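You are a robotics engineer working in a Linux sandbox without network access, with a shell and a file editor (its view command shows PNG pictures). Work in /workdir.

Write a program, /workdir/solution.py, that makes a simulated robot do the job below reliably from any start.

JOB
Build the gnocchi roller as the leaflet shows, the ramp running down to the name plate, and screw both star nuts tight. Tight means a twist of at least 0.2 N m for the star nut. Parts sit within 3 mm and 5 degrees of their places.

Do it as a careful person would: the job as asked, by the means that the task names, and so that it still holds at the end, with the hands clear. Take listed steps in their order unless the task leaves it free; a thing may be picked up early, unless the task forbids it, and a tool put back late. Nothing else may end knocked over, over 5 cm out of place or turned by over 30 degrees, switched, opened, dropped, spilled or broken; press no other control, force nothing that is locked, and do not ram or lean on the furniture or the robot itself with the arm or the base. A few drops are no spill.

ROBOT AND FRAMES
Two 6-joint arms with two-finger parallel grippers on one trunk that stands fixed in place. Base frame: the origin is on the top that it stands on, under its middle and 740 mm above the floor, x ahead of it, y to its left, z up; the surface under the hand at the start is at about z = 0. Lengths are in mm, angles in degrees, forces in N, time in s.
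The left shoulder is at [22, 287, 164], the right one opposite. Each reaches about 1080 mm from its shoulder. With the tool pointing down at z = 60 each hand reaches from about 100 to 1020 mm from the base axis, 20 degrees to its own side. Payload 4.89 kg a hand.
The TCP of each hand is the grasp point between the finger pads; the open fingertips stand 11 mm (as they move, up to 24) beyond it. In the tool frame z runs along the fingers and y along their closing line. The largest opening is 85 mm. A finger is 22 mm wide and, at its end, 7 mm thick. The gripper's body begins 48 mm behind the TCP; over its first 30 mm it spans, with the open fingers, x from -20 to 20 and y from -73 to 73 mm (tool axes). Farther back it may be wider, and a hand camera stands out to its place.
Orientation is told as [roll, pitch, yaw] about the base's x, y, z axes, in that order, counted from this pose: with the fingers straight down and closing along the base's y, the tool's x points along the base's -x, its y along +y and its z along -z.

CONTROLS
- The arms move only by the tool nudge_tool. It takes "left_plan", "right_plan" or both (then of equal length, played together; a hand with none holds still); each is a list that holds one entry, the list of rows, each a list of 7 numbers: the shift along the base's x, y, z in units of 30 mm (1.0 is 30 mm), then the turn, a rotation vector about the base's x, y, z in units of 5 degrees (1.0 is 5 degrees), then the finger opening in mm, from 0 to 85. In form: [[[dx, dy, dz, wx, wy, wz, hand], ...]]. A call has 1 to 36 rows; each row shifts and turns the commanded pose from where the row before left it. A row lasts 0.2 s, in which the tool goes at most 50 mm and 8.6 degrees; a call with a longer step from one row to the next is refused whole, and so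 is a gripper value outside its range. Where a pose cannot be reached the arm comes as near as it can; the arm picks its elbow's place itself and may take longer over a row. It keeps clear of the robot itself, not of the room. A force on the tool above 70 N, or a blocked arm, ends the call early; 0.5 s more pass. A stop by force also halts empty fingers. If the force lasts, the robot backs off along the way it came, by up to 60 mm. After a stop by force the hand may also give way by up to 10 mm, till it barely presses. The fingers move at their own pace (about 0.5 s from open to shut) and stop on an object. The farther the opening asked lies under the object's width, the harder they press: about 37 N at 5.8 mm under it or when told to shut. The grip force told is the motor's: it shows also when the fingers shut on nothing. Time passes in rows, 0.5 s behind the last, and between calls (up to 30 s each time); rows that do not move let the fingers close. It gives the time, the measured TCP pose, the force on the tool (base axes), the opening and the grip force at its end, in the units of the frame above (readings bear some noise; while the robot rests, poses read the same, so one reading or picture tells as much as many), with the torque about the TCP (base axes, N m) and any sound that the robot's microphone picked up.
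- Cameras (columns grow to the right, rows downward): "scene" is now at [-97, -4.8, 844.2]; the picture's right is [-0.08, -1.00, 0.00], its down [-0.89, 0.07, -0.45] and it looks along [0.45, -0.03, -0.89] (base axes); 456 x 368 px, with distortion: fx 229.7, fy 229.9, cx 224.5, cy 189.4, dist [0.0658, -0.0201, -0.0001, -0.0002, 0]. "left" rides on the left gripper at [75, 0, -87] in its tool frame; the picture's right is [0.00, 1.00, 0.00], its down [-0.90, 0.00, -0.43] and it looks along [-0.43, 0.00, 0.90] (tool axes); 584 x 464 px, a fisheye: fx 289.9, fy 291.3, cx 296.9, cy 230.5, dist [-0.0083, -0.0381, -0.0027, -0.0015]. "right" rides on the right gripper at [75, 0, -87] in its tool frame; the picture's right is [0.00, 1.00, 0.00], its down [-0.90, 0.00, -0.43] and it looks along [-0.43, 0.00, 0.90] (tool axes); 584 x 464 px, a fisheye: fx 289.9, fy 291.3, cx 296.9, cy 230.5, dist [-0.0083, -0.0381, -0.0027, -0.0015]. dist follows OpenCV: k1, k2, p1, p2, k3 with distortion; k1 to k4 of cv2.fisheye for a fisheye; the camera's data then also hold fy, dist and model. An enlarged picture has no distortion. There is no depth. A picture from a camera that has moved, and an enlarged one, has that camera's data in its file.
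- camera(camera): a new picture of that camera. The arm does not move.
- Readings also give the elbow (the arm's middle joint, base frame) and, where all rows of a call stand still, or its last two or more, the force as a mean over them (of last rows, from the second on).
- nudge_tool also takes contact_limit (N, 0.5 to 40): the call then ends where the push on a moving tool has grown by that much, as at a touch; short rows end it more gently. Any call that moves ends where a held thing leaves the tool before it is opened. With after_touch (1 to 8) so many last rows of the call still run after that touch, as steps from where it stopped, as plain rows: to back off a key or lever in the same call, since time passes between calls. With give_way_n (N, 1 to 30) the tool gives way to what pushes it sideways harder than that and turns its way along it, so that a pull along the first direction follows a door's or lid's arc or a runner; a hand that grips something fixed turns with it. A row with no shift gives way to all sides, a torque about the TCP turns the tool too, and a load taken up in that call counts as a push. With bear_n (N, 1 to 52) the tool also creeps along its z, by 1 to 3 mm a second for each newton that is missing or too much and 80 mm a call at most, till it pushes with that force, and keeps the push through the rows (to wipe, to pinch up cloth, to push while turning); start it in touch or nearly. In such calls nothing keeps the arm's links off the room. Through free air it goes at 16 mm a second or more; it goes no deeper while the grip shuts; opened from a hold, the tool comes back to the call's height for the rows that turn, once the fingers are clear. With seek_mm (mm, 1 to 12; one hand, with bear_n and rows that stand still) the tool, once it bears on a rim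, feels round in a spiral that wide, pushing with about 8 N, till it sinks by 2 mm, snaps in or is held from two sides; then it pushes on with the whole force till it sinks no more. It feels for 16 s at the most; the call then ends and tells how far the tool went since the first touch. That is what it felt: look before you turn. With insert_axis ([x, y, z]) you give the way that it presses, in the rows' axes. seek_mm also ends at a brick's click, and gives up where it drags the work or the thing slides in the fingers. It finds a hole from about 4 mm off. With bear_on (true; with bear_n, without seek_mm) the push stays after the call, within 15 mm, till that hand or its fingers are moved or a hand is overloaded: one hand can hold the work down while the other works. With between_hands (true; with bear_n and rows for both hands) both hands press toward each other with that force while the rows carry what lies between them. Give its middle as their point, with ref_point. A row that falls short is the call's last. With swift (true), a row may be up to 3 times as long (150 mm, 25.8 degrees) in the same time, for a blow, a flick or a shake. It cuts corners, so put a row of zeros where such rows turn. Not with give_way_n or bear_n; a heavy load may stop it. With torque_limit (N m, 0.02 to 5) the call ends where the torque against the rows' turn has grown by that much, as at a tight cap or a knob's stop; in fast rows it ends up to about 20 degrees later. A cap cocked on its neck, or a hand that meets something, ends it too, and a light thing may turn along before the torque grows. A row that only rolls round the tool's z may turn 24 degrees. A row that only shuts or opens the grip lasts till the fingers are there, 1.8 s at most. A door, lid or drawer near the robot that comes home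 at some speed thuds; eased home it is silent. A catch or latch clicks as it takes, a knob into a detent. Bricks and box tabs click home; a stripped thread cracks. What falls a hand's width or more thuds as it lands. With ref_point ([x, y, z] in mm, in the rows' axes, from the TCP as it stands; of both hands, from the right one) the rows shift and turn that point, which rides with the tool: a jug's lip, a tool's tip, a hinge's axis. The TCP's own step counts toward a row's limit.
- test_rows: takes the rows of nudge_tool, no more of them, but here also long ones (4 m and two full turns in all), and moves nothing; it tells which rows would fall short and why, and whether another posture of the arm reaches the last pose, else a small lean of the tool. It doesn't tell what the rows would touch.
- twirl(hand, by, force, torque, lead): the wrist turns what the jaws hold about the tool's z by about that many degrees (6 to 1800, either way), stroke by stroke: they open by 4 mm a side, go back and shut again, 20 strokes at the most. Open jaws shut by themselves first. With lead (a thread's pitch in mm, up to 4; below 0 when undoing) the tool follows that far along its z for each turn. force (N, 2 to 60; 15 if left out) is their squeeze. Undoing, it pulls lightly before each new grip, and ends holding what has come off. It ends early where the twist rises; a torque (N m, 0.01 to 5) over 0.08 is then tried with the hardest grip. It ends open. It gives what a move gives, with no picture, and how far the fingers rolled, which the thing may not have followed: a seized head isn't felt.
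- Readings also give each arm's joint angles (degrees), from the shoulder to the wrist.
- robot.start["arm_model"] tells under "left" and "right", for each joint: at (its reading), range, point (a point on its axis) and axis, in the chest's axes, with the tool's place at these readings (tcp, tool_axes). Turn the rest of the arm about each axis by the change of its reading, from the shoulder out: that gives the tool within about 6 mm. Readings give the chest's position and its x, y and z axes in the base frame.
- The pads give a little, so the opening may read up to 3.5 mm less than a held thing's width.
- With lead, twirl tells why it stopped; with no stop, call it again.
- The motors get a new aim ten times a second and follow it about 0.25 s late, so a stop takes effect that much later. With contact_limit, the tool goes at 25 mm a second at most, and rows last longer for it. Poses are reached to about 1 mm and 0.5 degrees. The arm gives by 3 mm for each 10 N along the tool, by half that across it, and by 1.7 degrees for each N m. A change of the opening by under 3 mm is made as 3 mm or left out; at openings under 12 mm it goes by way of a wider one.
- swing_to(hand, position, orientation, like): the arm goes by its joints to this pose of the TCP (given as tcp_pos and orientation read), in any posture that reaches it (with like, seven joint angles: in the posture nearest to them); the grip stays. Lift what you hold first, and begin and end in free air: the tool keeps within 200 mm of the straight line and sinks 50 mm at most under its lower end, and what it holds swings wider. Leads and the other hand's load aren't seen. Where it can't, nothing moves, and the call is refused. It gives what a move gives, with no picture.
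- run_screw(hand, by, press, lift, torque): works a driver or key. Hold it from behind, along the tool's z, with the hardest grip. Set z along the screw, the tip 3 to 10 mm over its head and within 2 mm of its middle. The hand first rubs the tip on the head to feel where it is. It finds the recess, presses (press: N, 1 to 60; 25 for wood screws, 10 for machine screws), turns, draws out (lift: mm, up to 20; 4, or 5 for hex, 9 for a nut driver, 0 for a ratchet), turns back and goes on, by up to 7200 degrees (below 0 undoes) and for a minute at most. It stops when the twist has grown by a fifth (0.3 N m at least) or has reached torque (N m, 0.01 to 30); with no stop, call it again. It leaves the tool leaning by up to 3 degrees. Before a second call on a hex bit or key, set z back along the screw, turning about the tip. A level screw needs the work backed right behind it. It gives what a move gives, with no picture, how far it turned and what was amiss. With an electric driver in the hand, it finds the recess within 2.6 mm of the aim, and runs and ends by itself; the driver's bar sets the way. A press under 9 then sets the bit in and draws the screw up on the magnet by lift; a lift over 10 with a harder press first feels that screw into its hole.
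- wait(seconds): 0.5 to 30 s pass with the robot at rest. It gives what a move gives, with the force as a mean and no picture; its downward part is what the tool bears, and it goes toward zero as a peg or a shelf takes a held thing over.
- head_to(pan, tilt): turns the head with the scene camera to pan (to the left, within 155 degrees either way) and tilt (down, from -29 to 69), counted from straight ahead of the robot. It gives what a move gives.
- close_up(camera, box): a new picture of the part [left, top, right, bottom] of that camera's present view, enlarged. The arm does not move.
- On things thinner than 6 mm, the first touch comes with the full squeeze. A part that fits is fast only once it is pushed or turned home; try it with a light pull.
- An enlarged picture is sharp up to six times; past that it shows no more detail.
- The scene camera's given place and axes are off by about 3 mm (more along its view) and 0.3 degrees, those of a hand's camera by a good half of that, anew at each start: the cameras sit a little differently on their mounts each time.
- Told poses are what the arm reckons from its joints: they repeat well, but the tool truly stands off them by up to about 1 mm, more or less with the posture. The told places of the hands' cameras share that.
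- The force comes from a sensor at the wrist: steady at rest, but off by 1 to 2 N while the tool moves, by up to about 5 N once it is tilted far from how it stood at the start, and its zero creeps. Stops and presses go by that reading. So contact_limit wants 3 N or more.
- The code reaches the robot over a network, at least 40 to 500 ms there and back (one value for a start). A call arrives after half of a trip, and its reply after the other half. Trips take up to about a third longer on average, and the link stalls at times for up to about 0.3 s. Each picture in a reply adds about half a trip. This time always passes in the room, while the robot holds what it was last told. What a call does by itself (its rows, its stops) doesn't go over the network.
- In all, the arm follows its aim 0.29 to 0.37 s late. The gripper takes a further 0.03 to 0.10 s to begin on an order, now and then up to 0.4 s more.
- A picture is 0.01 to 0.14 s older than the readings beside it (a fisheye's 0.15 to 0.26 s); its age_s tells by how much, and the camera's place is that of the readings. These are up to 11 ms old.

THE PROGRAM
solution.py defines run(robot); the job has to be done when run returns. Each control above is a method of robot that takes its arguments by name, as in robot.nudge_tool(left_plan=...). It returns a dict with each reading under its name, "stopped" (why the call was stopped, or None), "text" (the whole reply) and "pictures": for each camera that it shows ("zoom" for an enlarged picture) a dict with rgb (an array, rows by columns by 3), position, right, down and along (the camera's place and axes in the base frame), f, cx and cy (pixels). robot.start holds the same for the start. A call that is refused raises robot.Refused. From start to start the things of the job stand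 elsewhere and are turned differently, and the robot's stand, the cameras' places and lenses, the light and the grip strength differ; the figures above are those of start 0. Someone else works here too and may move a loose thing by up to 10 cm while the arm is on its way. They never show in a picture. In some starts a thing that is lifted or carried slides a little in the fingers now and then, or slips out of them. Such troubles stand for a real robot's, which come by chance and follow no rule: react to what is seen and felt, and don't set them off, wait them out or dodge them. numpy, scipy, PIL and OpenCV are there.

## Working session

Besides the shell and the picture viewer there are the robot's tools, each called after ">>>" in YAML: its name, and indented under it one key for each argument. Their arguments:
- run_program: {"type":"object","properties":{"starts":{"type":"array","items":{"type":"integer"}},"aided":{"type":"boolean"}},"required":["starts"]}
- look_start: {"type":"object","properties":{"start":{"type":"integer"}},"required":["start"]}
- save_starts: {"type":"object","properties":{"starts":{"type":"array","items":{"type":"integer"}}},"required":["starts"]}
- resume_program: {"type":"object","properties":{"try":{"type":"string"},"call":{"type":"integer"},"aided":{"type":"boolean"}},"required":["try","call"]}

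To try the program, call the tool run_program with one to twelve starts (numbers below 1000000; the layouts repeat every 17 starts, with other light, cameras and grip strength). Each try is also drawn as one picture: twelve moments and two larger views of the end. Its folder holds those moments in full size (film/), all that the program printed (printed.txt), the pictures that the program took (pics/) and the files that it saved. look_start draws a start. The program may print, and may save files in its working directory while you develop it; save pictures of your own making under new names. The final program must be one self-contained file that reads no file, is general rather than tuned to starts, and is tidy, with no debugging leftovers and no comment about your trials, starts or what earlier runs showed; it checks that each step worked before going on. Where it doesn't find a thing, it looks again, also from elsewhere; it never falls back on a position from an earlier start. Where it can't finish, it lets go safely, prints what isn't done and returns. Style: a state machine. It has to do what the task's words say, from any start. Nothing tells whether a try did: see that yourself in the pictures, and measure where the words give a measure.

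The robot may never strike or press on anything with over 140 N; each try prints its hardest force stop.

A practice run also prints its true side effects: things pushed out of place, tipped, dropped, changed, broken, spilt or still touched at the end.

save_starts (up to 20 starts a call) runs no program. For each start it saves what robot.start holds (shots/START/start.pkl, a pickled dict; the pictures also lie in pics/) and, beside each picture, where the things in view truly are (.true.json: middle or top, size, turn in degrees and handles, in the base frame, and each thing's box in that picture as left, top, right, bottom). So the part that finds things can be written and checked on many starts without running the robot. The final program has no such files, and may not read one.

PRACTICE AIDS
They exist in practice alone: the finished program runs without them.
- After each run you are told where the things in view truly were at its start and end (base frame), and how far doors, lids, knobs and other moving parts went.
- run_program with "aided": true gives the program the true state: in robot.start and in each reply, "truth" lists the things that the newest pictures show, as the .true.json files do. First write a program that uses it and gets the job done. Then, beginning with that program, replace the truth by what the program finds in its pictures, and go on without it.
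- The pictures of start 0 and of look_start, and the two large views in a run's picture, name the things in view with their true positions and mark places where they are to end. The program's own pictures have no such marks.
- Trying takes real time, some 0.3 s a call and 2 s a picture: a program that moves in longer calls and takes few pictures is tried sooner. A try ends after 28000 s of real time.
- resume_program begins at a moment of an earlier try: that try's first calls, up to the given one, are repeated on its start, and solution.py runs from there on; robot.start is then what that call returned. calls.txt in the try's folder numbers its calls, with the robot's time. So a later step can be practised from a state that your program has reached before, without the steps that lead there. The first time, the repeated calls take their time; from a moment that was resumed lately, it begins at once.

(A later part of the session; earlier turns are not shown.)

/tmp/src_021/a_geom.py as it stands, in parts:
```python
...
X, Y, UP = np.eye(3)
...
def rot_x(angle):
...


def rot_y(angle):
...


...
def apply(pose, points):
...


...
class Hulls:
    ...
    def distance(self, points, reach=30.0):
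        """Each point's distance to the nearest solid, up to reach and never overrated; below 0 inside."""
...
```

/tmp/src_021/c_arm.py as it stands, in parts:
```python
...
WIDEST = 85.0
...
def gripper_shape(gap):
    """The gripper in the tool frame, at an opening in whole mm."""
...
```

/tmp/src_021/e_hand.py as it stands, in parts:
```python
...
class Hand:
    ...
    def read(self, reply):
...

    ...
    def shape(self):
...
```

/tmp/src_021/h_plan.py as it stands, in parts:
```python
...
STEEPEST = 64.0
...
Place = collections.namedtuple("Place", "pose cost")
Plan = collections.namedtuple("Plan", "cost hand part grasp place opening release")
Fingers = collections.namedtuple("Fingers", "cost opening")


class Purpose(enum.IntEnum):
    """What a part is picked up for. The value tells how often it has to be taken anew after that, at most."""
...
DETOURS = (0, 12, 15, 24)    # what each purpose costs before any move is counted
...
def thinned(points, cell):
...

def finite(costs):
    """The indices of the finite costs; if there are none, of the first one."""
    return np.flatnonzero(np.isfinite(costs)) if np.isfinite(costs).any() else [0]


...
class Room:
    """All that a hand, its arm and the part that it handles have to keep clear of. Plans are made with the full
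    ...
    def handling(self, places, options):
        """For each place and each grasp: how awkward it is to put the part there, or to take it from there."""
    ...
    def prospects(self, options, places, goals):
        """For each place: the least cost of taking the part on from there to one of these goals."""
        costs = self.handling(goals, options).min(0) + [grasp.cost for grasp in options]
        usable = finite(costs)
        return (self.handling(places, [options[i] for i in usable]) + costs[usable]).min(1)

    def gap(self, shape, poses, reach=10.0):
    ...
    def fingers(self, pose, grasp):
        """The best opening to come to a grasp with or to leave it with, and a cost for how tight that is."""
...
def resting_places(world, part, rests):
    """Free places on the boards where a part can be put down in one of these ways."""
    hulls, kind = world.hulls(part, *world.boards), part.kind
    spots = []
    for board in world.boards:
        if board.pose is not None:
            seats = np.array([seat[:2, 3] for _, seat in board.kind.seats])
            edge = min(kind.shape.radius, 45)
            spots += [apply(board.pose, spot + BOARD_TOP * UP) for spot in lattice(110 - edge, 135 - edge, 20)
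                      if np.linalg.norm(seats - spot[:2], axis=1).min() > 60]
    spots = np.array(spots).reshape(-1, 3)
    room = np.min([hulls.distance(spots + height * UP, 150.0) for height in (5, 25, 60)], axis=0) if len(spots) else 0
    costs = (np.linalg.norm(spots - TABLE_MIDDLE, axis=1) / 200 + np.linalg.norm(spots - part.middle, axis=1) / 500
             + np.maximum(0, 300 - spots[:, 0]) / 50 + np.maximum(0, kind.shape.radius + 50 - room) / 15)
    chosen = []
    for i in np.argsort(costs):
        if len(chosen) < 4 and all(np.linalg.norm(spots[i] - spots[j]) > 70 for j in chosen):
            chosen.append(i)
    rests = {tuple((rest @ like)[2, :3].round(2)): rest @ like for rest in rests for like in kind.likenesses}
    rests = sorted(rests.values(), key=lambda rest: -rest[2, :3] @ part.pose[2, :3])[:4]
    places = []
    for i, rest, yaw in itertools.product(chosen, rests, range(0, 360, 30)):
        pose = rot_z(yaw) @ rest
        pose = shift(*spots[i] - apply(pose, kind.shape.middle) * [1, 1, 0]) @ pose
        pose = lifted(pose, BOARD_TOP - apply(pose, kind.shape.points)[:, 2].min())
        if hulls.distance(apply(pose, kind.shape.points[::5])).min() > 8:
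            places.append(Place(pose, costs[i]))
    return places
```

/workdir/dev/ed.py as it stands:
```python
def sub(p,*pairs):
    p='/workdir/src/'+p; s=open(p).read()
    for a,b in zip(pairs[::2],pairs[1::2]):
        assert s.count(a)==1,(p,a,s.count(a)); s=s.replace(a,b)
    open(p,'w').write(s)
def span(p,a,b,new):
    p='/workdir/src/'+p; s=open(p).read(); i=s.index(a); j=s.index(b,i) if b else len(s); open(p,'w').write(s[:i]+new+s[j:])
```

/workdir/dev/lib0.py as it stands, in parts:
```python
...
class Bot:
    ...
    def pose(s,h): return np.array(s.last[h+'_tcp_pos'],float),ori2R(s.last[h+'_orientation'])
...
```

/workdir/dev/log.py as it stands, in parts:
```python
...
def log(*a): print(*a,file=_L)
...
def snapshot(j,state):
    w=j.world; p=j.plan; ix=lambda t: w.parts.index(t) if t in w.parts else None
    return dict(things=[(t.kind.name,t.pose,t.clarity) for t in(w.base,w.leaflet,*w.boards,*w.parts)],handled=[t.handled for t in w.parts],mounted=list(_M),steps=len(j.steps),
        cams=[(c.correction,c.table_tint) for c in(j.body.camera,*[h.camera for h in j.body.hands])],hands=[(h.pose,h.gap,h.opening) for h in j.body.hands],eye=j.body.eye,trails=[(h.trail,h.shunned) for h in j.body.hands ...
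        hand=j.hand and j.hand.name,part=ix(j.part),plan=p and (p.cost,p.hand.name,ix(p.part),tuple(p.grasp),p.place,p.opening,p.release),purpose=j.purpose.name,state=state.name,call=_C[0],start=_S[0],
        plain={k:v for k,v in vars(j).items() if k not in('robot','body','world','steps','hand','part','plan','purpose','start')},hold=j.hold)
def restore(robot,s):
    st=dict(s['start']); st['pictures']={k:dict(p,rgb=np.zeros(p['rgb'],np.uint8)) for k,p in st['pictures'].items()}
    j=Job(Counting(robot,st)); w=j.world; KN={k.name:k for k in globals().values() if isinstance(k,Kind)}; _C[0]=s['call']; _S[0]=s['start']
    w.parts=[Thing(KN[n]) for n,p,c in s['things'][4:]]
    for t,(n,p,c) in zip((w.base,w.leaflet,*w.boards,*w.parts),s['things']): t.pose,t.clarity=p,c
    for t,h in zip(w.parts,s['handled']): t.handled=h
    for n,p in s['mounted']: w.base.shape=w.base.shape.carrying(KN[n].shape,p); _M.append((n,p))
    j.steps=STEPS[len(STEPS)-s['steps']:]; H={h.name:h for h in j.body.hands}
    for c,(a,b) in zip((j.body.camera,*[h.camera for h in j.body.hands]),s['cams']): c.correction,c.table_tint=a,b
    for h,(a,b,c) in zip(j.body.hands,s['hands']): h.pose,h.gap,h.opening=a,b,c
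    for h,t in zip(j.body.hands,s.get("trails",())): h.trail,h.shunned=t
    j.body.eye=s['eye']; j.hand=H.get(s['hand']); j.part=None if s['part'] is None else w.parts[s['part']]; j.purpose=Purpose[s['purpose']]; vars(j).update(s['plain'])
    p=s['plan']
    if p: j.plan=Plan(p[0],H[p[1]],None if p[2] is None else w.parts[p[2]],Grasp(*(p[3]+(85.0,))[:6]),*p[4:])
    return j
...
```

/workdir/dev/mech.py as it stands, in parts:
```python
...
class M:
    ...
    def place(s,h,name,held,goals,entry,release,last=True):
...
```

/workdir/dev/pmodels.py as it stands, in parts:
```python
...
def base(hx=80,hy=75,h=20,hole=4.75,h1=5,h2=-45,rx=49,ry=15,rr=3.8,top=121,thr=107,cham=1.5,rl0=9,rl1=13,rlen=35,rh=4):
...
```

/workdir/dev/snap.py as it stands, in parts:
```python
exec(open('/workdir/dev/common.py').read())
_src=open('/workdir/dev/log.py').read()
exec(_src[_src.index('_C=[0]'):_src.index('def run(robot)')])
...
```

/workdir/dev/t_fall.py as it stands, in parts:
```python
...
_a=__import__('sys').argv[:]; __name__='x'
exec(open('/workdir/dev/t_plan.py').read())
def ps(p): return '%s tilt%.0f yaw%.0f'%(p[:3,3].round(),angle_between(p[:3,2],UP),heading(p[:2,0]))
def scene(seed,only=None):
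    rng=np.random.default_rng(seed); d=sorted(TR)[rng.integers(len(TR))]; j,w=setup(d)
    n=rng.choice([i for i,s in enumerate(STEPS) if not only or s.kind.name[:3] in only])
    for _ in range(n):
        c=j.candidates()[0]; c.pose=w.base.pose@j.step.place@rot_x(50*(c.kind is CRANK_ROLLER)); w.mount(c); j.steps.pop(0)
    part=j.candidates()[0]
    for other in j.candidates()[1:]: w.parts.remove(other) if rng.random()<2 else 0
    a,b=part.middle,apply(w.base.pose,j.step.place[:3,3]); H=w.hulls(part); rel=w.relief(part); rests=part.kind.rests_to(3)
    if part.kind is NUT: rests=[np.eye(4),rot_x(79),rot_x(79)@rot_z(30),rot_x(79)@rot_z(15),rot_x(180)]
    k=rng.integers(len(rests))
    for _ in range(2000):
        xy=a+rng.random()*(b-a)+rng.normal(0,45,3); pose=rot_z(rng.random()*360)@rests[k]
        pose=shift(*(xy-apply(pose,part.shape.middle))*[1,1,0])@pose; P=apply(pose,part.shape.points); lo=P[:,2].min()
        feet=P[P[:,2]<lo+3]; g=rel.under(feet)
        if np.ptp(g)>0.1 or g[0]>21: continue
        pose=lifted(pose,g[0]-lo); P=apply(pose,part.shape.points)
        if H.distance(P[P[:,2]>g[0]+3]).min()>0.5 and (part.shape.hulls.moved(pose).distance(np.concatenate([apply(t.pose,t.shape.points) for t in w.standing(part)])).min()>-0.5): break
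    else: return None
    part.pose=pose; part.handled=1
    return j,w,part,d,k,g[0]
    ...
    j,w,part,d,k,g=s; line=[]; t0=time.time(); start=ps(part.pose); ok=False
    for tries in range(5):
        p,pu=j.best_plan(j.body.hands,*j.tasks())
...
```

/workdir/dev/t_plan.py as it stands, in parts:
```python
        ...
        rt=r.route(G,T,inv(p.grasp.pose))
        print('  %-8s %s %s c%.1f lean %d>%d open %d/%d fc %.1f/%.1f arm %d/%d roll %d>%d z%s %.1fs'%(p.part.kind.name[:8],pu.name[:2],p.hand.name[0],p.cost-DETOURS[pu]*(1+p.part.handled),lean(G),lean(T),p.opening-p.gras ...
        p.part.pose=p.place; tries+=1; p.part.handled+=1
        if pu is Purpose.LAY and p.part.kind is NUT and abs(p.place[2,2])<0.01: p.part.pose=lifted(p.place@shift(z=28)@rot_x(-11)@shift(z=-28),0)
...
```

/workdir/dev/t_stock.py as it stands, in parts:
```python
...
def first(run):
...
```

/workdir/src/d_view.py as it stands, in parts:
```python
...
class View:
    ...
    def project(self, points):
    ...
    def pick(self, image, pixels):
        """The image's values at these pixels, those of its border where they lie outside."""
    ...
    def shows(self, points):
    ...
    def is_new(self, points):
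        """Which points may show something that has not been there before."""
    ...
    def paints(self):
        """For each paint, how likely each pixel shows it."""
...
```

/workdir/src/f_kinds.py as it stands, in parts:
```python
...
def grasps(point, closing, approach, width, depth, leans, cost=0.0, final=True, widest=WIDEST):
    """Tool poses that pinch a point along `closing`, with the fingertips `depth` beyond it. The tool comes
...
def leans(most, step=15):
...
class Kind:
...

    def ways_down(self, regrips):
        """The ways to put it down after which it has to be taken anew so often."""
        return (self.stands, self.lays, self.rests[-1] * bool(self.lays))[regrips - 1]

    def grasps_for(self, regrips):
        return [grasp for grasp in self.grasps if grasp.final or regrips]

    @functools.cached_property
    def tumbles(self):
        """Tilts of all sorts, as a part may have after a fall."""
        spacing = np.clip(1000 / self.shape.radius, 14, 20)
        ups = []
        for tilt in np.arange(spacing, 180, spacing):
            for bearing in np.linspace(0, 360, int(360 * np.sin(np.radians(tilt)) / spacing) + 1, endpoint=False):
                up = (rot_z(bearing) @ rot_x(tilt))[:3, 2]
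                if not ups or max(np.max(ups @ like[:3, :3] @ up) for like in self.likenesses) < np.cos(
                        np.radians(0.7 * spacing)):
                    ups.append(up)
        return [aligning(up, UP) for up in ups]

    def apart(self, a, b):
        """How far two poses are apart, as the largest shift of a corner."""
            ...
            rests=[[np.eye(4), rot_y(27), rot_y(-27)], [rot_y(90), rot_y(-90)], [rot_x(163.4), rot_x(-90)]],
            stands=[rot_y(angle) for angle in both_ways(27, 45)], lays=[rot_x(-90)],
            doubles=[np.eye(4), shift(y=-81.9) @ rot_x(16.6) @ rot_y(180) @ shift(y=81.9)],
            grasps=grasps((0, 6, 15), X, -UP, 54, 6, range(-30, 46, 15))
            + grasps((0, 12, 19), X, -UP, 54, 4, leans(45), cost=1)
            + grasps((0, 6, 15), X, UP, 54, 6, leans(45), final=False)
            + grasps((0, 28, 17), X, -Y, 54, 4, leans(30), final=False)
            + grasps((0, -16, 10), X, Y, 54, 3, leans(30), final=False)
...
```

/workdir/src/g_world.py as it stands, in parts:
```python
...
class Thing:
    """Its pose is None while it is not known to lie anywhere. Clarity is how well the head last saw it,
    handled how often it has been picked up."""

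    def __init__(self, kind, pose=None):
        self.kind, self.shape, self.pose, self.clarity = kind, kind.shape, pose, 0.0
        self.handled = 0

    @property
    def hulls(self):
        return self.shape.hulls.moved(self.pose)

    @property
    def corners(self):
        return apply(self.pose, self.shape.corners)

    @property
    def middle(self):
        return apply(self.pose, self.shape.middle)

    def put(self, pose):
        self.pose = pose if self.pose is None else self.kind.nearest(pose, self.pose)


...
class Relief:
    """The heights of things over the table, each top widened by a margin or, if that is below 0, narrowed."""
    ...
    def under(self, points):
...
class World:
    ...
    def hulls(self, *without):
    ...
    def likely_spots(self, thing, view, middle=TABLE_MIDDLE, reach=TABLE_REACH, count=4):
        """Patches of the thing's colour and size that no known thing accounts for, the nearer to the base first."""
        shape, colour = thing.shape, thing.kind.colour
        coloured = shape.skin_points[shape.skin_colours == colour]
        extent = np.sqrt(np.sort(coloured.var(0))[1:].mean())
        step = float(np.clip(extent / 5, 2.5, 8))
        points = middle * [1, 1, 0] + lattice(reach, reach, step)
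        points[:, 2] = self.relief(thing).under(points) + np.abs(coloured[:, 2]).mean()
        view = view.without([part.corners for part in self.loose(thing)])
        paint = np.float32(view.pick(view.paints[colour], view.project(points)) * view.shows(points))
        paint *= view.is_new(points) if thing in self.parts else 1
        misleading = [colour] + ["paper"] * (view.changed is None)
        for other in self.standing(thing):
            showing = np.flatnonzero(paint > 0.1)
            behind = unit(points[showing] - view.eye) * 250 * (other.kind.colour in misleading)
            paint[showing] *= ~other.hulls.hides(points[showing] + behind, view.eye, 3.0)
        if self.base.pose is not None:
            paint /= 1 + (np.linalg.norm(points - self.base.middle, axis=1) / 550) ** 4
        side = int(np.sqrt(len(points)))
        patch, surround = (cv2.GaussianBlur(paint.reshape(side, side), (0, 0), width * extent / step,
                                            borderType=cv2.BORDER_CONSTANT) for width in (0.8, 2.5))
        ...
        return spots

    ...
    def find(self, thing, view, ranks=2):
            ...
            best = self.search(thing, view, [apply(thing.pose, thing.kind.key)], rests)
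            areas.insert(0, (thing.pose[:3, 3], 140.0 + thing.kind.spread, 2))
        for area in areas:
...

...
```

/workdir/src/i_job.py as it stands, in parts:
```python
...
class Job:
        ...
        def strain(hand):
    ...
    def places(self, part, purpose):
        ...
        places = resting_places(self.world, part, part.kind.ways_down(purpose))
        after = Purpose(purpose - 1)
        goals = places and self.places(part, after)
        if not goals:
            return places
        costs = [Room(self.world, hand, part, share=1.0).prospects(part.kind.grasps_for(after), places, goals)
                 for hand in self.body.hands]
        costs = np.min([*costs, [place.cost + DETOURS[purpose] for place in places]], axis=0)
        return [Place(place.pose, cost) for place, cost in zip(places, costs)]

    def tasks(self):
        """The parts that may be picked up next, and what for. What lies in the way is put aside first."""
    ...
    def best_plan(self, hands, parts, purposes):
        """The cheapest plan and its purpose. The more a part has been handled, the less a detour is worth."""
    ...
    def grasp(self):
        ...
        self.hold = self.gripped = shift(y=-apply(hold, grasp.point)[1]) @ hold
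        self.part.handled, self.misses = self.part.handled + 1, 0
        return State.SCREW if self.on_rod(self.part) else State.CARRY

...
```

View /workdir/view/a.png

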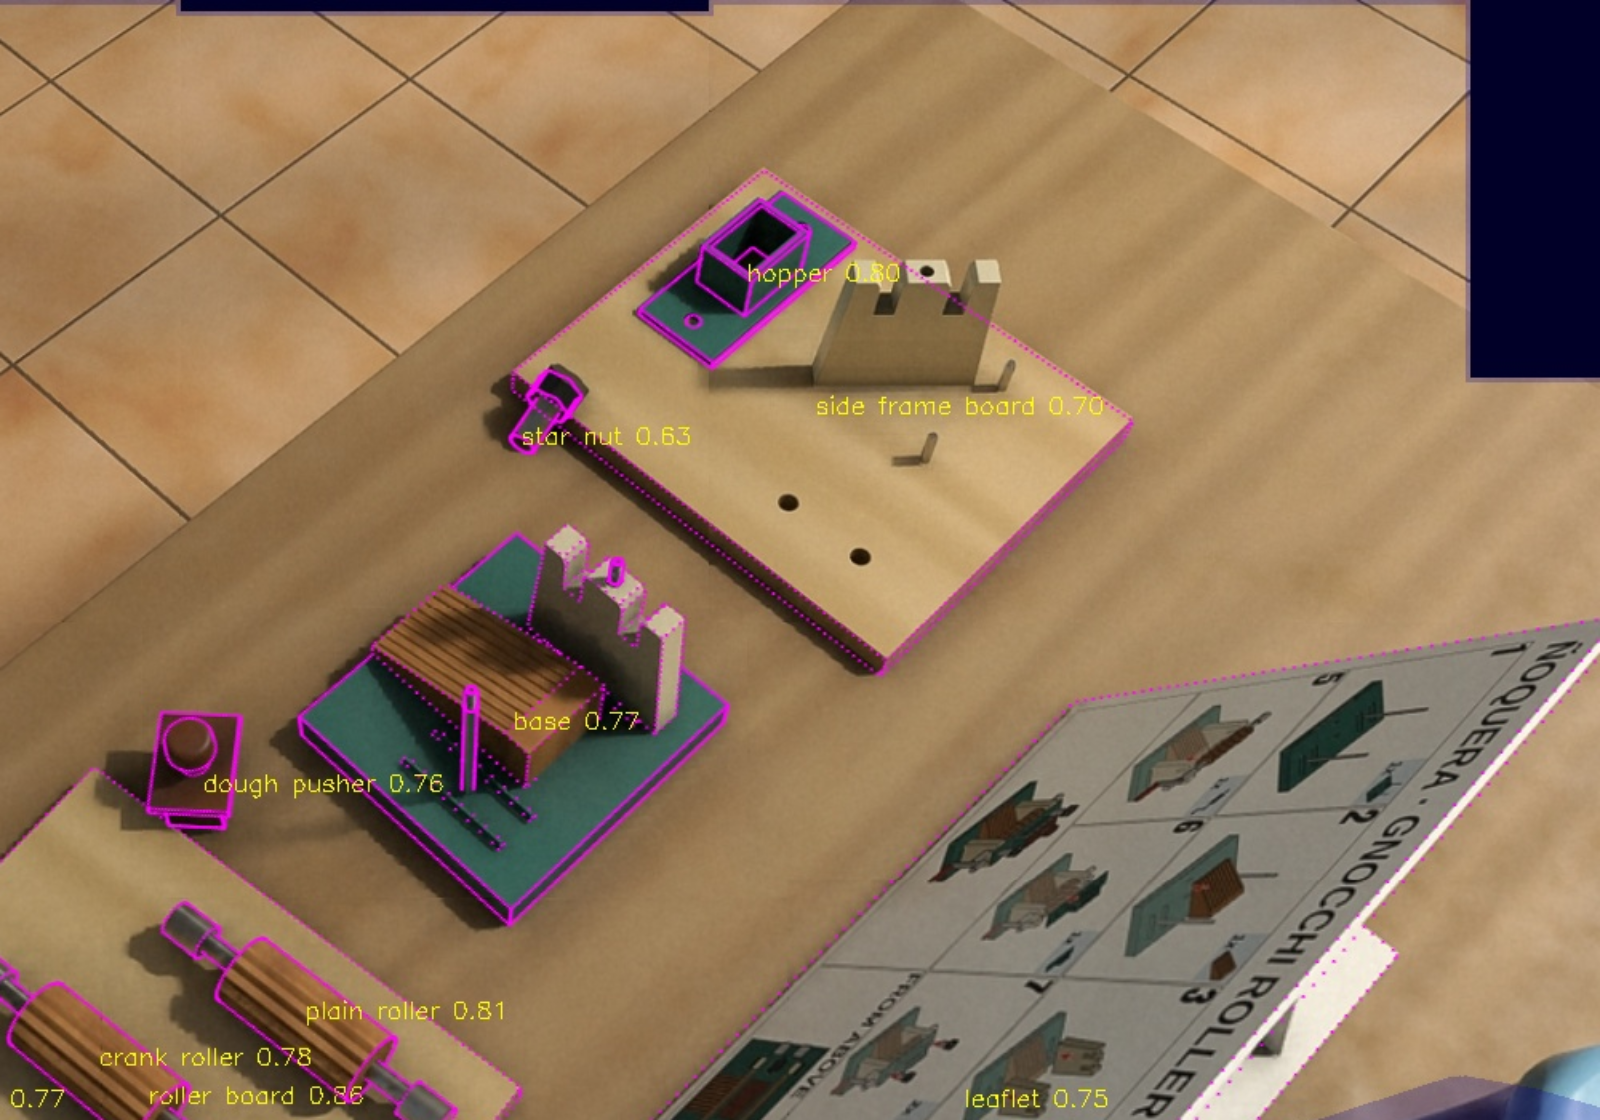

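```bash
cd /workdir && cat > /tmp/e4.py <<'EOF'
exec(open('/workdir/dev/ed.py').read())
sub('g_world.py','''        paint = np.float32(view.pick(view.paints[colour], view.project(points)) * view.shows(points))
        paint *= view.is_new(points) if thing in self.parts else 1
        misleading = [colour] + ["paper"] * (view.changed is None)
''','''        paint, misleading = np.float32(view.pick(view.paints[colour], view.project(points))), (colour, "paper")
        if view.changed is not None and thing in self.parts:
            paint, misleading = np.maximum(paint, 0.35) * view.is_new(points), (colour,)
        paint *= view.shows(points)
''','''        """Patches of the thing's colour and size that no known thing accounts for, the nearer to the base first."""''',
'''        """Patches of the thing's size and colour, or just new ones, that no known thing accounts for.
        The nearer to the base, the likelier."""''',
'''140.0 + thing.kind.spread, 2))''','''140.0 + thing.kind.spread, 3))''')
EOF
python3 /tmp/e4.py; export OMP_NUM_THREADS=1 OPENBLAS_NUM_THREADS=1; timeout 575 python3 dev/t_review.py '021*' '019*' '015*' '014*'
```

```text
021_start27 67 6s ramp [435.0 -123.6 4.0] tilt0 yaw-114 m0.77 old0 close13
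021_start29 67 194s ramp [541.4 28.2 40.5] tilt168 yaw124 m0.84 old24 close2
021_start29 335 198s ramp [446.1 -192.0 37.0] tilt164 yaw90 m0.87 old0 close4
021_start31 67 16s ramp [389.1 -137.9 36.1] tilt163 yaw-36 m0.85 old0 close5
021_start31 382 7s ramp [451.8 -189.4 13.7] tilt0 yaw90 m0.70 old0 close4
021_start31 461 10s side frame [393.8 -166.7 16.7] tilt0 yaw88 m0.89 old0 close2
021_start31 535 95s side frame [238.4 51.6 43.0] tilt94 yaw-180 m0.83 old243 close343
021_start34 65 216s ramp [480.3 -43.5 43.2] tilt176 yaw77 m0.84 old71 close6 | star nut [533.7 -44.8 20.4] tilt79 yaw54 m0.64 old40 close40
021_start34 196 10s side frame [408.7 -142.8 13.0] tilt74 yaw145 m0.81 old1 close1
021_start34 322 32s side frame [580.2 -254.5 15.9] tilt0 yaw0 m0.66 old- close- | star nut [528.5 -42.7 20.5] tilt82 yaw70 m0.63 old0 close0
021_start50 64 15s ramp [433.0 -148.3 37.7] tilt164 yaw-4 m0.83 old0 close3
019_start36 311 9s star nut [524.6 290.9 22.4] tilt76 yaw53 m0.78 old0 close0
019_start39 284 4s hopper [524.6 -186.1 19.3] tilt0 yaw85 m0.91 old0 close3
019_start40 66 6s ramp [392.4 -180.8 14.5] tilt0 yaw-90 m0.92 old0 close2
019_start40 178 9s side frame [396.9 -165.3 15.3] tilt0 yaw89 m0.90 old0 close2
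019_start40 208 10s side frame [324.3 99.9 29.0] tilt93 yaw-147 m0.69 old0 close18
019_start40 236 3s 
019_start45 351 9s star nut [431.9 341.0 23.5] tilt79 yaw14 m0.77 old6 close6
019_start45 391 8s star nut [595.5 381.9 22.0] tilt78 yaw65 m0.76 old3 close3
019_start45 551 11s dough pusher [568.1 0.3 13.6] tilt77 yaw4 m0.81 old0 close3
019_start49 481 5s dough pusher [459.1 253.5 15.0] tilt0 yaw156 m0.72 old0 close2
019_start50 165 19s side frame [380.3 -325.3 16.5] tilt0 yaw-90 m0.73 old0 close1 | plain roller [399.4 219.8 33.4] tilt0 yaw177 m0.79 old- close- | crank roller [463.5 292.2 32.9] tilt78 yaw177 m0.75 old- close-
019_start78 284 8s hopper [654.9 -150.1 15.1] tilt0 yaw121 m0.86 old0 close2
015_start42 474 11s dough pusher [573.3 145.9 13.7] tilt74 yaw-5 m0.73 old0 close3
015_start51 249 2s 
015_start61 112 9s side frame [453.8 -174.7 16.2] tilt0 yaw136 m0.72 old0 close1
014_start24 390 9s star nut [457.5 -287.5 22.3] tilt79 yaw-51 m0.67 old5 close6
014_start30 349 4s star nut [580.5 -85.4 15.0] tilt0 yaw26 m0.71 old0 close2
014_start32 324 2s 
014_start35 397 28s star nut [522.9 -157.7 22.2] tilt80 yaw134 m0.64 old3 close3
014_start35 457 4s star nut [530.6 -171.0 14.6] tilt0 yaw167 m0.77 old0 close3
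```

```bash
cd /workdir && cat > /tmp/why.py <<'EOF'
import sys; A=sys.argv[1:]; sys.argv=['x']
exec(open('/workdir/dev/t_fall.py').read())
def why(j,part,pu):
    places=j.places(part,pu); G=part.kind.grasps_for(pu)
    if not places: print('     ',pu.name,'no places'); return
    for h in j.body.hands:
        r=Room(j.world,h,part,1.0); picks=part.pose@np.array([g.pose for g in G]); st=r.strain(picks); H=r.handling(places,G)
        lean=np.degrees(np.arccos(-picks[:,2,2].clip(-1,1))); a=np.isfinite(st); b=np.isfinite(H.min(0)); both=np.flatnonzero(a&b)
        f=[i for i in both if np.isfinite(r.fingers(picks[i],G[i]).cost)]
        g=[i for i in f if any(np.isfinite(r.fingers(places[k].pose@G[i].pose,G[i]).cost) for k in np.argsort(H[:,i])[:4] if np.isfinite(H[k,i]))]
        print('     ',pu.name,h.name,'places',len(places),'best place cost %.1f'%min(p.cost for p in places),'upright',(lean<STEEPEST).sum(),'pick',a.sum(),'goal',b.sum(),'upright&goal',((lean<STEEPEST)&b).sum(),'both',len(both),'fingers',len(f),'at goal',len(g))
for seed in map(int,A):
    j,w,part,d,k,g=scene(seed); print('==',seed,d[-7:],part.kind.name,ps(part.pose),'base',ps(w.base.pose))
    for t in range(2):
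        p,pu=j.best_plan(j.body.hands,*j.tasks())
        if not p: break
        print('  ',pu.name,p.hand.name,'%.1f'%(p.cost-DETOURS[pu]*(1+p.part.handled)),'w',p.grasp.width,'->',ps(p.place)); p.part.pose=p.place; p.part.handled+=1
    for pu in list(Purpose)[:3]: why(j,part,pu)
EOF
export OMP_NUM_THREADS=1 OPENBLAS_NUM_THREADS=1; (python3 /tmp/why.py 43 45 150 71 157 0 > /tmp/w0.txt 2>&1 & python3 /tmp/why.py 9 29 21 28 146 180 > /tmp/w1.txt 2>&1; wait); cat /tmp/w0.txt /tmp/w1.txt
```

```text
== 43 _start2 hopper [ 170. -100.   44.] tilt108 yaw-39 base [364.  45.   0.] tilt0 yaw49
   LAY right 24.7 w 41.9 -> [ 111. -155.   44.] tilt108 yaw90
   LAY right 23.2 w 41.9 -> [ 111. -155.   44.] tilt108 yaw90
      MOUNT left places 2 best place cost 0.0 upright 0 pick 0 goal 14 upright&goal 0 both 0 fingers 0 at goal 0
      MOUNT right places 2 best place cost 0.0 upright 0 pick 0 goal 14 upright&goal 0 both 0 fingers 0 at goal 0
      STAND left places 48 best place cost 3.6 upright 8 pick 4 goal 30 upright&goal 3 both 3 fingers 0 at goal 0
      STAND right places 48 best place cost 3.6 upright 8 pick 6 goal 30 upright&goal 3 both 1 fingers 0 at goal 0
      LAY left places 96 best place cost 15.7 upright 8 pick 4 goal 14 upright&goal 7 both 3 fingers 1 at goal 1
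      LAY right places 96 best place cost 15.7 upright 8 pick 6 goal 14 upright&goal 7 both 6 fingers 5 at goal 5
== 45 _start8 hopper [ 409. -276.   50.] tilt180 yaw63 base [430.  20.   0.] tilt0 yaw90
   LAY left 18.0 w 41.9 -> [ 464. -242.   44.] tilt108 yaw120
   LAY left 18.7 w 41.9 -> [ 464. -242.   44.] tilt108 yaw120
      MOUNT left places 2 best place cost 0.0 upright 0 pick 0 goal 14 upright&goal 0 both 0 fingers 0 at goal 0
      MOUNT right places 2 best place cost 0.0 upright 0 pick 0 goal 14 upright&goal 0 both 0 fingers 0 at goal 0
      STAND left places 48 best place cost 1.5 upright 8 pick 6 goal 30 upright&goal 3 both 1 fingers 1 at goal 1
      STAND right places 48 best place cost 1.5 upright 8 pick 0 goal 30 upright&goal 3 both 0 fingers 0 at goal 0
      LAY left places 96 best place cost 12.0 upright 8 pick 6 goal 14 upright&goal 7 both 6 fingers 6 at goal 6
      LAY right places 96 best place cost 12.0 upright 8 pick 0 goal 14 upright&goal 7 both 0 fingers 0 at goal 0
== 150 _start2 ramp [ 349. -105.   27.] tilt90 yaw11 base [364.  45.   0.] tilt0 yaw49
   STAND left 13.3 w 36 -> [192. -99.  35.] tilt45 yaw0
   STAND left 15.1 w 36 -> [192. -99.  35.] tilt45 yaw0
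      MOUNT left places 1 best place cost 0.0 upright 26 pick 0 goal 12 upright&goal 12 both 0 fingers 0 at goal 0
      MOUNT right places 1 best place cost 0.0 upright 26 pick 2 goal 26 upright&goal 26 both 2 fingers 0 at goal 0
      STAND left places 27 best place cost 8.3 upright 36 pick 10 goal 44 upright&goal 34 both 10 fingers 8 at goal 8
      STAND right places 27 best place cost 8.3 upright 36 pick 12 goal 45 upright&goal 34 both 12 fingers 8 at goal 8
      LAY left places 19 best place cost 21.2 upright 36 pick 10 goal 22 upright&goal 8 both 0 fingers 0 at goal 0
      LAY right places 19 best place cost 21.2 upright 36 pick 12 goal 22 upright&goal 8 both 0 fingers 0 at goal 0
== 71 _start9 side frame [ 513. -112.   24.] tilt90 yaw-98 base [325.   0.   0.] tilt0 yaw135
   LAY left 25.6 w 78.2 -> [ 536. -241.   24.] tilt90 yaw30
   LAY left 25.3 w 78.2 -> [ 536. -241.   24.] tilt90 yaw30
      MOUNT left places 2 best place cost 0.0 upright 6 pick 4 goal 22 upright&goal 4 both 2 fingers 0 at goal 0
      MOUNT right places 2 best place cost 0.0 upright 6 pick 0 goal 24 upright&goal 6 both 0 fingers 0 at goal 0
      STAND left places 16 best place cost 6.4 upright 24 pick 22 goal 34 upright&goal 6 both 4 fingers 0 at goal 0
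      STAND right places 16 best place cost 6.4 upright 24 pick 0 goal 32 upright&goal 6 both 0 fingers 0 at goal 0
      LAY left places 40 best place cost 16.8 upright 24 pick 22 goal 58 upright&goal 22 both 22 fingers 16 at goal 16
      LAY right places 40 best place cost 16.8 upright 24 pick 0 goal 32 upright&goal 0 both 0 fingers 0 at goal 0
== 157 _start0 side frame [ 524. -191.  101.] tilt180 yaw10 base [361. -35.   0.] tilt0 yaw135
   LAY left 18.6 w 16 -> [ 543. -276.   61.] tilt95 yaw-60
   LAY left 14.3 w 16 -> [ 543. -276.   61.] tilt95 yaw-60
      MOUNT left places 2 best place cost 0.0 upright 2 pick 0 goal 24 upright&goal 2 both 0 fingers 0 at goal 0
      MOUNT right places 2 best place cost 0.0 upright 2 pick 0 goal 24 upright&goal 1 both 0 fingers 0 at goal 0
      STAND left places 27 best place cost 4.5 upright 18 pick 14 goal 34 upright&goal 6 both 2 fingers 2 at goal 2
      STAND right places 27 best place cost 4.5 upright 18 pick 0 goal 30 upright&goal 4 both 0 fingers 0 at goal 0
      LAY left places 81 best place cost 13.4 upright 18 pick 14 goal 82 upright&goal 18 both 14 fingers 14 at goal 14
      LAY right places 81 best place cost 13.4 upright 18 pick 0 goal 48 upright&goal 18 both 0 fingers 0 at goal 0
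== 0 _start7 hopper [ 426. -104.   28.] tilt108 yaw1 base [432.  30.   0.] tilt0 yaw91
      MOUNT left places 2 best place cost 0.0 upright 0 pick 0 goal 14 upright&goal 0 both 0 fingers 0 at goal 0
      MOUNT right places 2 best place cost 0.0 upright 0 pick 0 goal 14 upright&goal 0 both 0 fingers 0 at goal 0
      STAND left places 48 best place cost 1.8 upright 8 pick 2 goal 30 upright&goal 3 both 0 fingers 0 at goal 0
      STAND right places 48 best place cost 1.8 upright 8 pick 6 goal 30 upright&goal 3 both 3 fingers 0 at goal 0
      LAY left places 96 best place cost 12.6 upright 8 pick 2 goal 14 upright&goal 7 both 2 fingers 0 at goal 0
      LAY right places 96 best place cost 12.6 upright 8 pick 6 goal 14 upright&goal 7 both 5 fingers 0 at goal 0
== 9 start16 star nut [498. 251.  58.] tilt180 yaw-50 base [445.  48.   1.] tilt0 yaw94
   MOVE right 14.4 w 15 -> [ 450. -170.   58.] tilt180 yaw-60
   MOVE left 11.7 w 15 -> [ 450. -170.   58.] tilt180 yaw-90
      MOUNT left places 6 best place cost 0.0 upright 0 pick 0 goal 24 upright&goal 0 both 0 fingers 0 at goal 0
      MOUNT right places 6 best place cost 0.0 upright 0 pick 0 goal 24 upright&goal 0 both 0 fingers 0 at goal 0
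      STAND left places 48 best place cost 1.0 upright 300 pick 99 goal 624 upright&goal 0 both 0 fingers 0 at goal 0
      STAND right places 48 best place cost 1.0 upright 300 pick 168 goal 624 upright&goal 0 both 0 fingers 0 at goal 0
      LAY left places 192 best place cost 5.0 upright 300 pick 99 goal 290 upright&goal 8 both 0 fingers 0 at goal 0
      LAY right places 192 best place cost 5.0 upright 300 pick 168 goal 290 upright&goal 8 both 3 fingers 1 at goal 0
== 29 _start9 ramp [410. -56.  27.] tilt90 yaw116 base [325.   0.   0.] tilt0 yaw135
      MOUNT left places 1 best place cost 0.0 upright 0 pick 0 goal 26 upright&goal 0 both 0 fingers 0 at goal 0
      MOUNT right places 1 best place cost 0.0 upright 0 pick 0 goal 10 upright&goal 0 both 0 fingers 0 at goal 0
      STAND left places 4 best place cost 8.2 upright 10 pick 10 goal 22 upright&goal 0 both 0 fingers 0 at goal 0
      STAND right places 4 best place cost 8.2 upright 10 pick 4 goal 0 upright&goal 0 both 0 fingers 0 at goal 0
      LAY left places 21 best place cost 20.2 upright 10 pick 10 goal 22 upright&goal 0 both 0 fingers 0 at goal 0
      LAY right places 21 best place cost 20.2 upright 10 pick 4 goal 22 upright&goal 0 both 0 fingers 0 at goal 0
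== 21 start13 star nut [451. -72.   7.] tilt79 yaw152 base [354. -15.  -0.] tilt0 yaw138
      MOUNT left places 6 best place cost 0.0 upright 0 pick 0 goal 24 upright&goal 0 both 0 fingers 0 at goal 0
      MOUNT right places 6 best place cost 0.0 upright 0 pick 0 goal 24 upright&goal 0 both 0 fingers 0 at goal 0
      STAND left places 48 best place cost 1.3 upright 348 pick 258 goal 624 upright&goal 194 both 172 fingers 0 at goal 0
      STAND right places 48 best place cost 1.3 upright 348 pick 44 goal 384 upright&goal 114 both 3 fingers 0 at goal 0
      LAY left places 192 best place cost 5.7 upright 348 pick 258 goal 290 upright&goal 251 both 185 fingers 0 at goal 0
      LAY right places 192 best place cost 5.7 upright 348 pick 44 goal 200 upright&goal 173 both 35 fingers 0 at goal 0
== 28 _start4 star nut [453. 174.   7.] tilt79 yaw-45 base [451.  35.   0.] tilt0 yaw98
      MOUNT left places 6 best place cost 0.0 upright 0 pick 0 goal 24 upright&goal 0 both 0 fingers 0 at goal 0
      MOUNT right places 6 best place cost 0.0 upright 0 pick 0 goal 24 upright&goal 0 both 0 fingers 0 at goal 0
      STAND left places 48 best place cost 1.5 upright 348 pick 178 goal 624 upright&goal 194 both 54 fingers 0 at goal 0
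      STAND right places 48 best place cost 1.5 upright 348 pick 56 goal 624 upright&goal 194 both 25 fingers 0 at goal 0
      LAY left places 192 best place cost 6.3 upright 348 pick 178 goal 290 upright&goal 251 both 131 fingers 0 at goal 0
      LAY right places 192 best place cost 6.3 upright 348 pick 56 goal 290 upright&goal 251 both 52 fingers 0 at goal 0
== 146 _start8 star nut [350. 180.   8.] tilt79 yaw47 base [430.  20.   0.] tilt0 yaw90
      MOUNT left places 6 best place cost 0.0 upright 0 pick 0 goal 24 upright&goal 0 both 0 fingers 0 at goal 0
      MOUNT right places 6 best place cost 0.0 upright 0 pick 0 goal 24 upright&goal 0 both 0 fingers 0 at goal 0
      STAND left places 48 best place cost 1.3 upright 348 pick 162 goal 624 upright&goal 194 both 113 fingers 0 at goal 0
      STAND right places 48 best place cost 1.3 upright 348 pick 108 goal 624 upright&goal 194 both 52 fingers 0 at goal 0
      LAY left places 192 best place cost 6.2 upright 348 pick 162 goal 290 upright&goal 245 both 126 fingers 0 at goal 0
      LAY right places 192 best place cost 6.2 upright 348 pick 108 goal 278 upright&goal 236 both 86 fingers 0 at goal 0
== 180 start11 hopper [ 626. -168.   28.] tilt108 yaw-71 base [469.  38.  -0.] tilt0 yaw81
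      MOUNT left places 2 best place cost 0.0 upright 0 pick 0 goal 14 upright&goal 0 both 0 fingers 0 at goal 0
      MOUNT right places 2 best place cost 0.0 upright 0 pick 0 goal 14 upright&goal 0 both 0 fingers 0 at goal 0
      STAND left places 48 best place cost 2.6 upright 8 pick 0 goal 30 upright&goal 3 both 0 fingers 0 at goal 0
      STAND right places 48 best place cost 2.6 upright 8 pick 0 goal 30 upright&goal 3 both 0 fingers 0 at goal 0
      LAY left places 96 best place cost 12.9 upright 8 pick 0 goal 14 upright&goal 7 both 0 fingers 0 at goal 0
      LAY right places 96 best place cost 12.9 upright 8 pick 0 goal 14 upright&goal 7 both 0 fingers 0 at goal 0
```

```bash
cd /workdir && cat > /tmp/e5.py <<'EOF'
exec(open('/workdir/dev/ed.py').read())
sub('f_kinds.py','''lays=[rot_x(-90)],
''','''lays=[rot_x(-90), rot_y(90), rot_y(-90)],
''','''            + grasps((0, 6, 15), X, UP, 54, 6, leans(45), final=False)
''','''            + grasps((0, 14, 10), X, UP, 54, 5, [*leans(45), -37], final=False)
''')
sub('h_plan.py','''Fingers = collections.namedtuple("Fingers", "cost opening")
''','''Fingers = collections.namedtuple("Fingers", "cost opening")
Drag = collections.namedtuple("Drag", "cost hand pose way")
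''','''        usable = finite(costs)
        return (self.handling(places, [options[i] for i in usable]) + costs[usable]).min(1)
''','''        options, costs = [options[i] for i in finite(costs)], costs[finite(costs)]
        costs, ground = self.handling(places, options) + costs, Relief(self.hulls, 2)
        for j, i in np.argwhere(np.isfinite(costs)):
            points = apply(places[j].pose @ options[i].pose, reach_of_fingers(options[i].width))
            costs[j, i] += np.inf if np.any(points[:, 2] < ground.under(points)) else 0
        return costs.min(1)
''','''def finite(costs):''','''@functools.cache
def reach_of_fingers(width):
    """Points of the gripper as it opens round something of this width."""
    return thinned(np.concatenate([gripper_shape(round(min(width + spare, WIDEST))).points for spare in (0, 8)]), 9)


def finite(costs):''','''        if hulls.distance(apply(pose, kind.shape.points[::5])).min() > 8:
            places.append(Place(pose, costs[i]))
''','''        if hulls.distance(apply(pose, kind.shape.points[::5])).min() > 8:
            tried = sum(kind.apart(pose, other) < 0.6 * kind.shape.radius for other in part.taken_from + [part.pose])
            places.append(Place(pose, costs[i] + 8 * tried))
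''','''    """Free places on the boards where a part can be put down in one of these ways."""''',
'''    """Free places on the boards where a part can be put down in one of these ways, better not where it has lain."""''')
sub('g_world.py','''    """Its pose is None while it is not known to lie anywhere. Clarity is how well the head last saw it,
    handled how often it has been picked up."""
''','''    """Its pose is None while it is not known to lie anywhere. Clarity is how well the head last saw it."""
''','''        self.handled = 0
''','''        self.taken_from = []

    @property
    def handled(self):
        return len(self.taken_from)
''')
sub('i_job.py','''        self.part.handled, self.misses = self.part.handled + 1, 0
''','''        self.part.taken_from.append(self.part.pose)
        self.misses = 0
''','''        after = Purpose(purpose - 1)
        goals = places and self.places(part, after)
        if not goals:
            return places
        costs = [Room(self.world, hand, part, share=1.0).prospects(part.kind.grasps_for(after), places, goals)
                 for hand in self.body.hands]
        costs = np.min([*costs, [place.cost + DETOURS[purpose] for place in places]], axis=0)
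        return [Place(place.pose, cost) for place, cost in zip(places, costs)]
''','''        costs = np.array([place.cost + DETOURS[purpose] for place in places])
        for after in list(Purpose)[:purpose] * bool(places):
            goals = self.places(part, after)
            for room in [Room(self.world, hand, part, share=1.0) for hand in self.body.hands if goals]:
                costs = np.minimum(costs, room.prospects(part.kind.grasps_for(after), places, goals))
        return [Place(place.pose, cost) for place, cost in zip(places, costs)]
''')
import re
s=open('/workdir/dev/log.py').read()
s=s.replace("handled=[t.handled for t in w.parts]","handled=[t.taken_from for t in w.parts],refuted=w.refuted").replace("for t,h in zip(w.parts,s['handled']): t.handled=h","for t,h in zip(w.parts,s['handled']): t.taken_from=[np.eye(4)]*h if isinstance(h,int) else list(h)\n    w.refuted=s.get('refuted',[])")
open('/workdir/dev/log.py','w').write(s)
s=open('/workdir/dev/t_fall.py').read()
s=s.replace("part.pose=pose; part.handled=1","part.taken_from=[part.pose]; part.pose=pose").replace("p.part.pose=p.place; p.part.handled+=1","p.part.taken_from.append(p.part.pose); p.part.pose=p.place").replace("range(5)","range(7)")
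open('/workdir/dev/t_fall.py','w').write(s)
s=open('/tmp/why.py').read().replace("p.part.pose=p.place; p.part.handled+=1","p.part.taken_from.append(p.part.pose); p.part.pose=p.place"); open('/tmp/why.py','w').write(s)
s=open('/workdir/dev/t_plan.py').read()
s=s.replace("p.part.pose=p.place; tries+=1; p.part.handled+=1","p.part.taken_from.append(p.part.pose); p.part.pose=p.place; tries+=1").replace("r.fingers(G,p.grasp.width)","r.fingers(G,p.grasp)").replace("r.fingers(T,p.grasp.width)","r.fingers(T,p.grasp)")
open('/workdir/dev/t_plan.py','w').write(s)
EOF
python3 /tmp/e5.py; export OMP_NUM_THREADS=1 OPENBLAS_NUM_THREADS=1; (python3 dev/t_fall.py 43,45,150,71,157,113,149 0 > /tmp/w0.txt 2>&1 & python3 dev/t_fall.py 9,29,173 0 > /tmp/w1.txt 2>&1; wait); cat /tmp/w0.txt /tmp/w1.txt
```

```text
ok   43 _start2 hopper rest 1 on 16 [ 170. -100.   44.] tilt108 yaw-39 LAY25 STA13 MOU1 3s
ok   45 _start8 hopper rest 2 on 16 [ 409. -276.   50.] tilt180 yaw63 LAY18 LAY19 STA11 MOU0 4s
ok   150 _start2 ramp rest 4 on 0 [ 349. -105.   27.] tilt90 yaw11 STA14 MOU1 2s
FAIL 71 _start9 side f rest 1 on 16 [ 513. -112.   24.] tilt90 yaw-98 LAY26 LAY34 LAY42 LAY50 LAY58 LAY66 LAY74 10s
ok   157 _start0 side f rest 3 on 16 [ 524. -191.  101.] tilt180 yaw10 LAY14 STA11 MOU3 3s
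FAIL 113 start13 ramp rest 5 on 0 [ 464. -101.   23.] tilt163 yaw145 2s
FAIL 149 start13 ramp rest 5 on 0 [507. -72.  23.] tilt163 yaw133 2s
ok   9 start16 star n rest 4 on 16 [498. 251.  58.] tilt180 yaw-50 MOV14 MOV12 MOV12 LAY19 STA5 MOU0 108s
FAIL 29 _start9 ramp rest 4 on 0 [410. -56.  27.] tilt90 yaw116 LAY25 LAY30 LAY38 LAY46 LAY54 LAY62 LAY70 7s
ok   173 _start7 ramp rest 5 on 0 [424. -98.  23.] tilt163 yaw-100 LAY29 MOU10 5s
```

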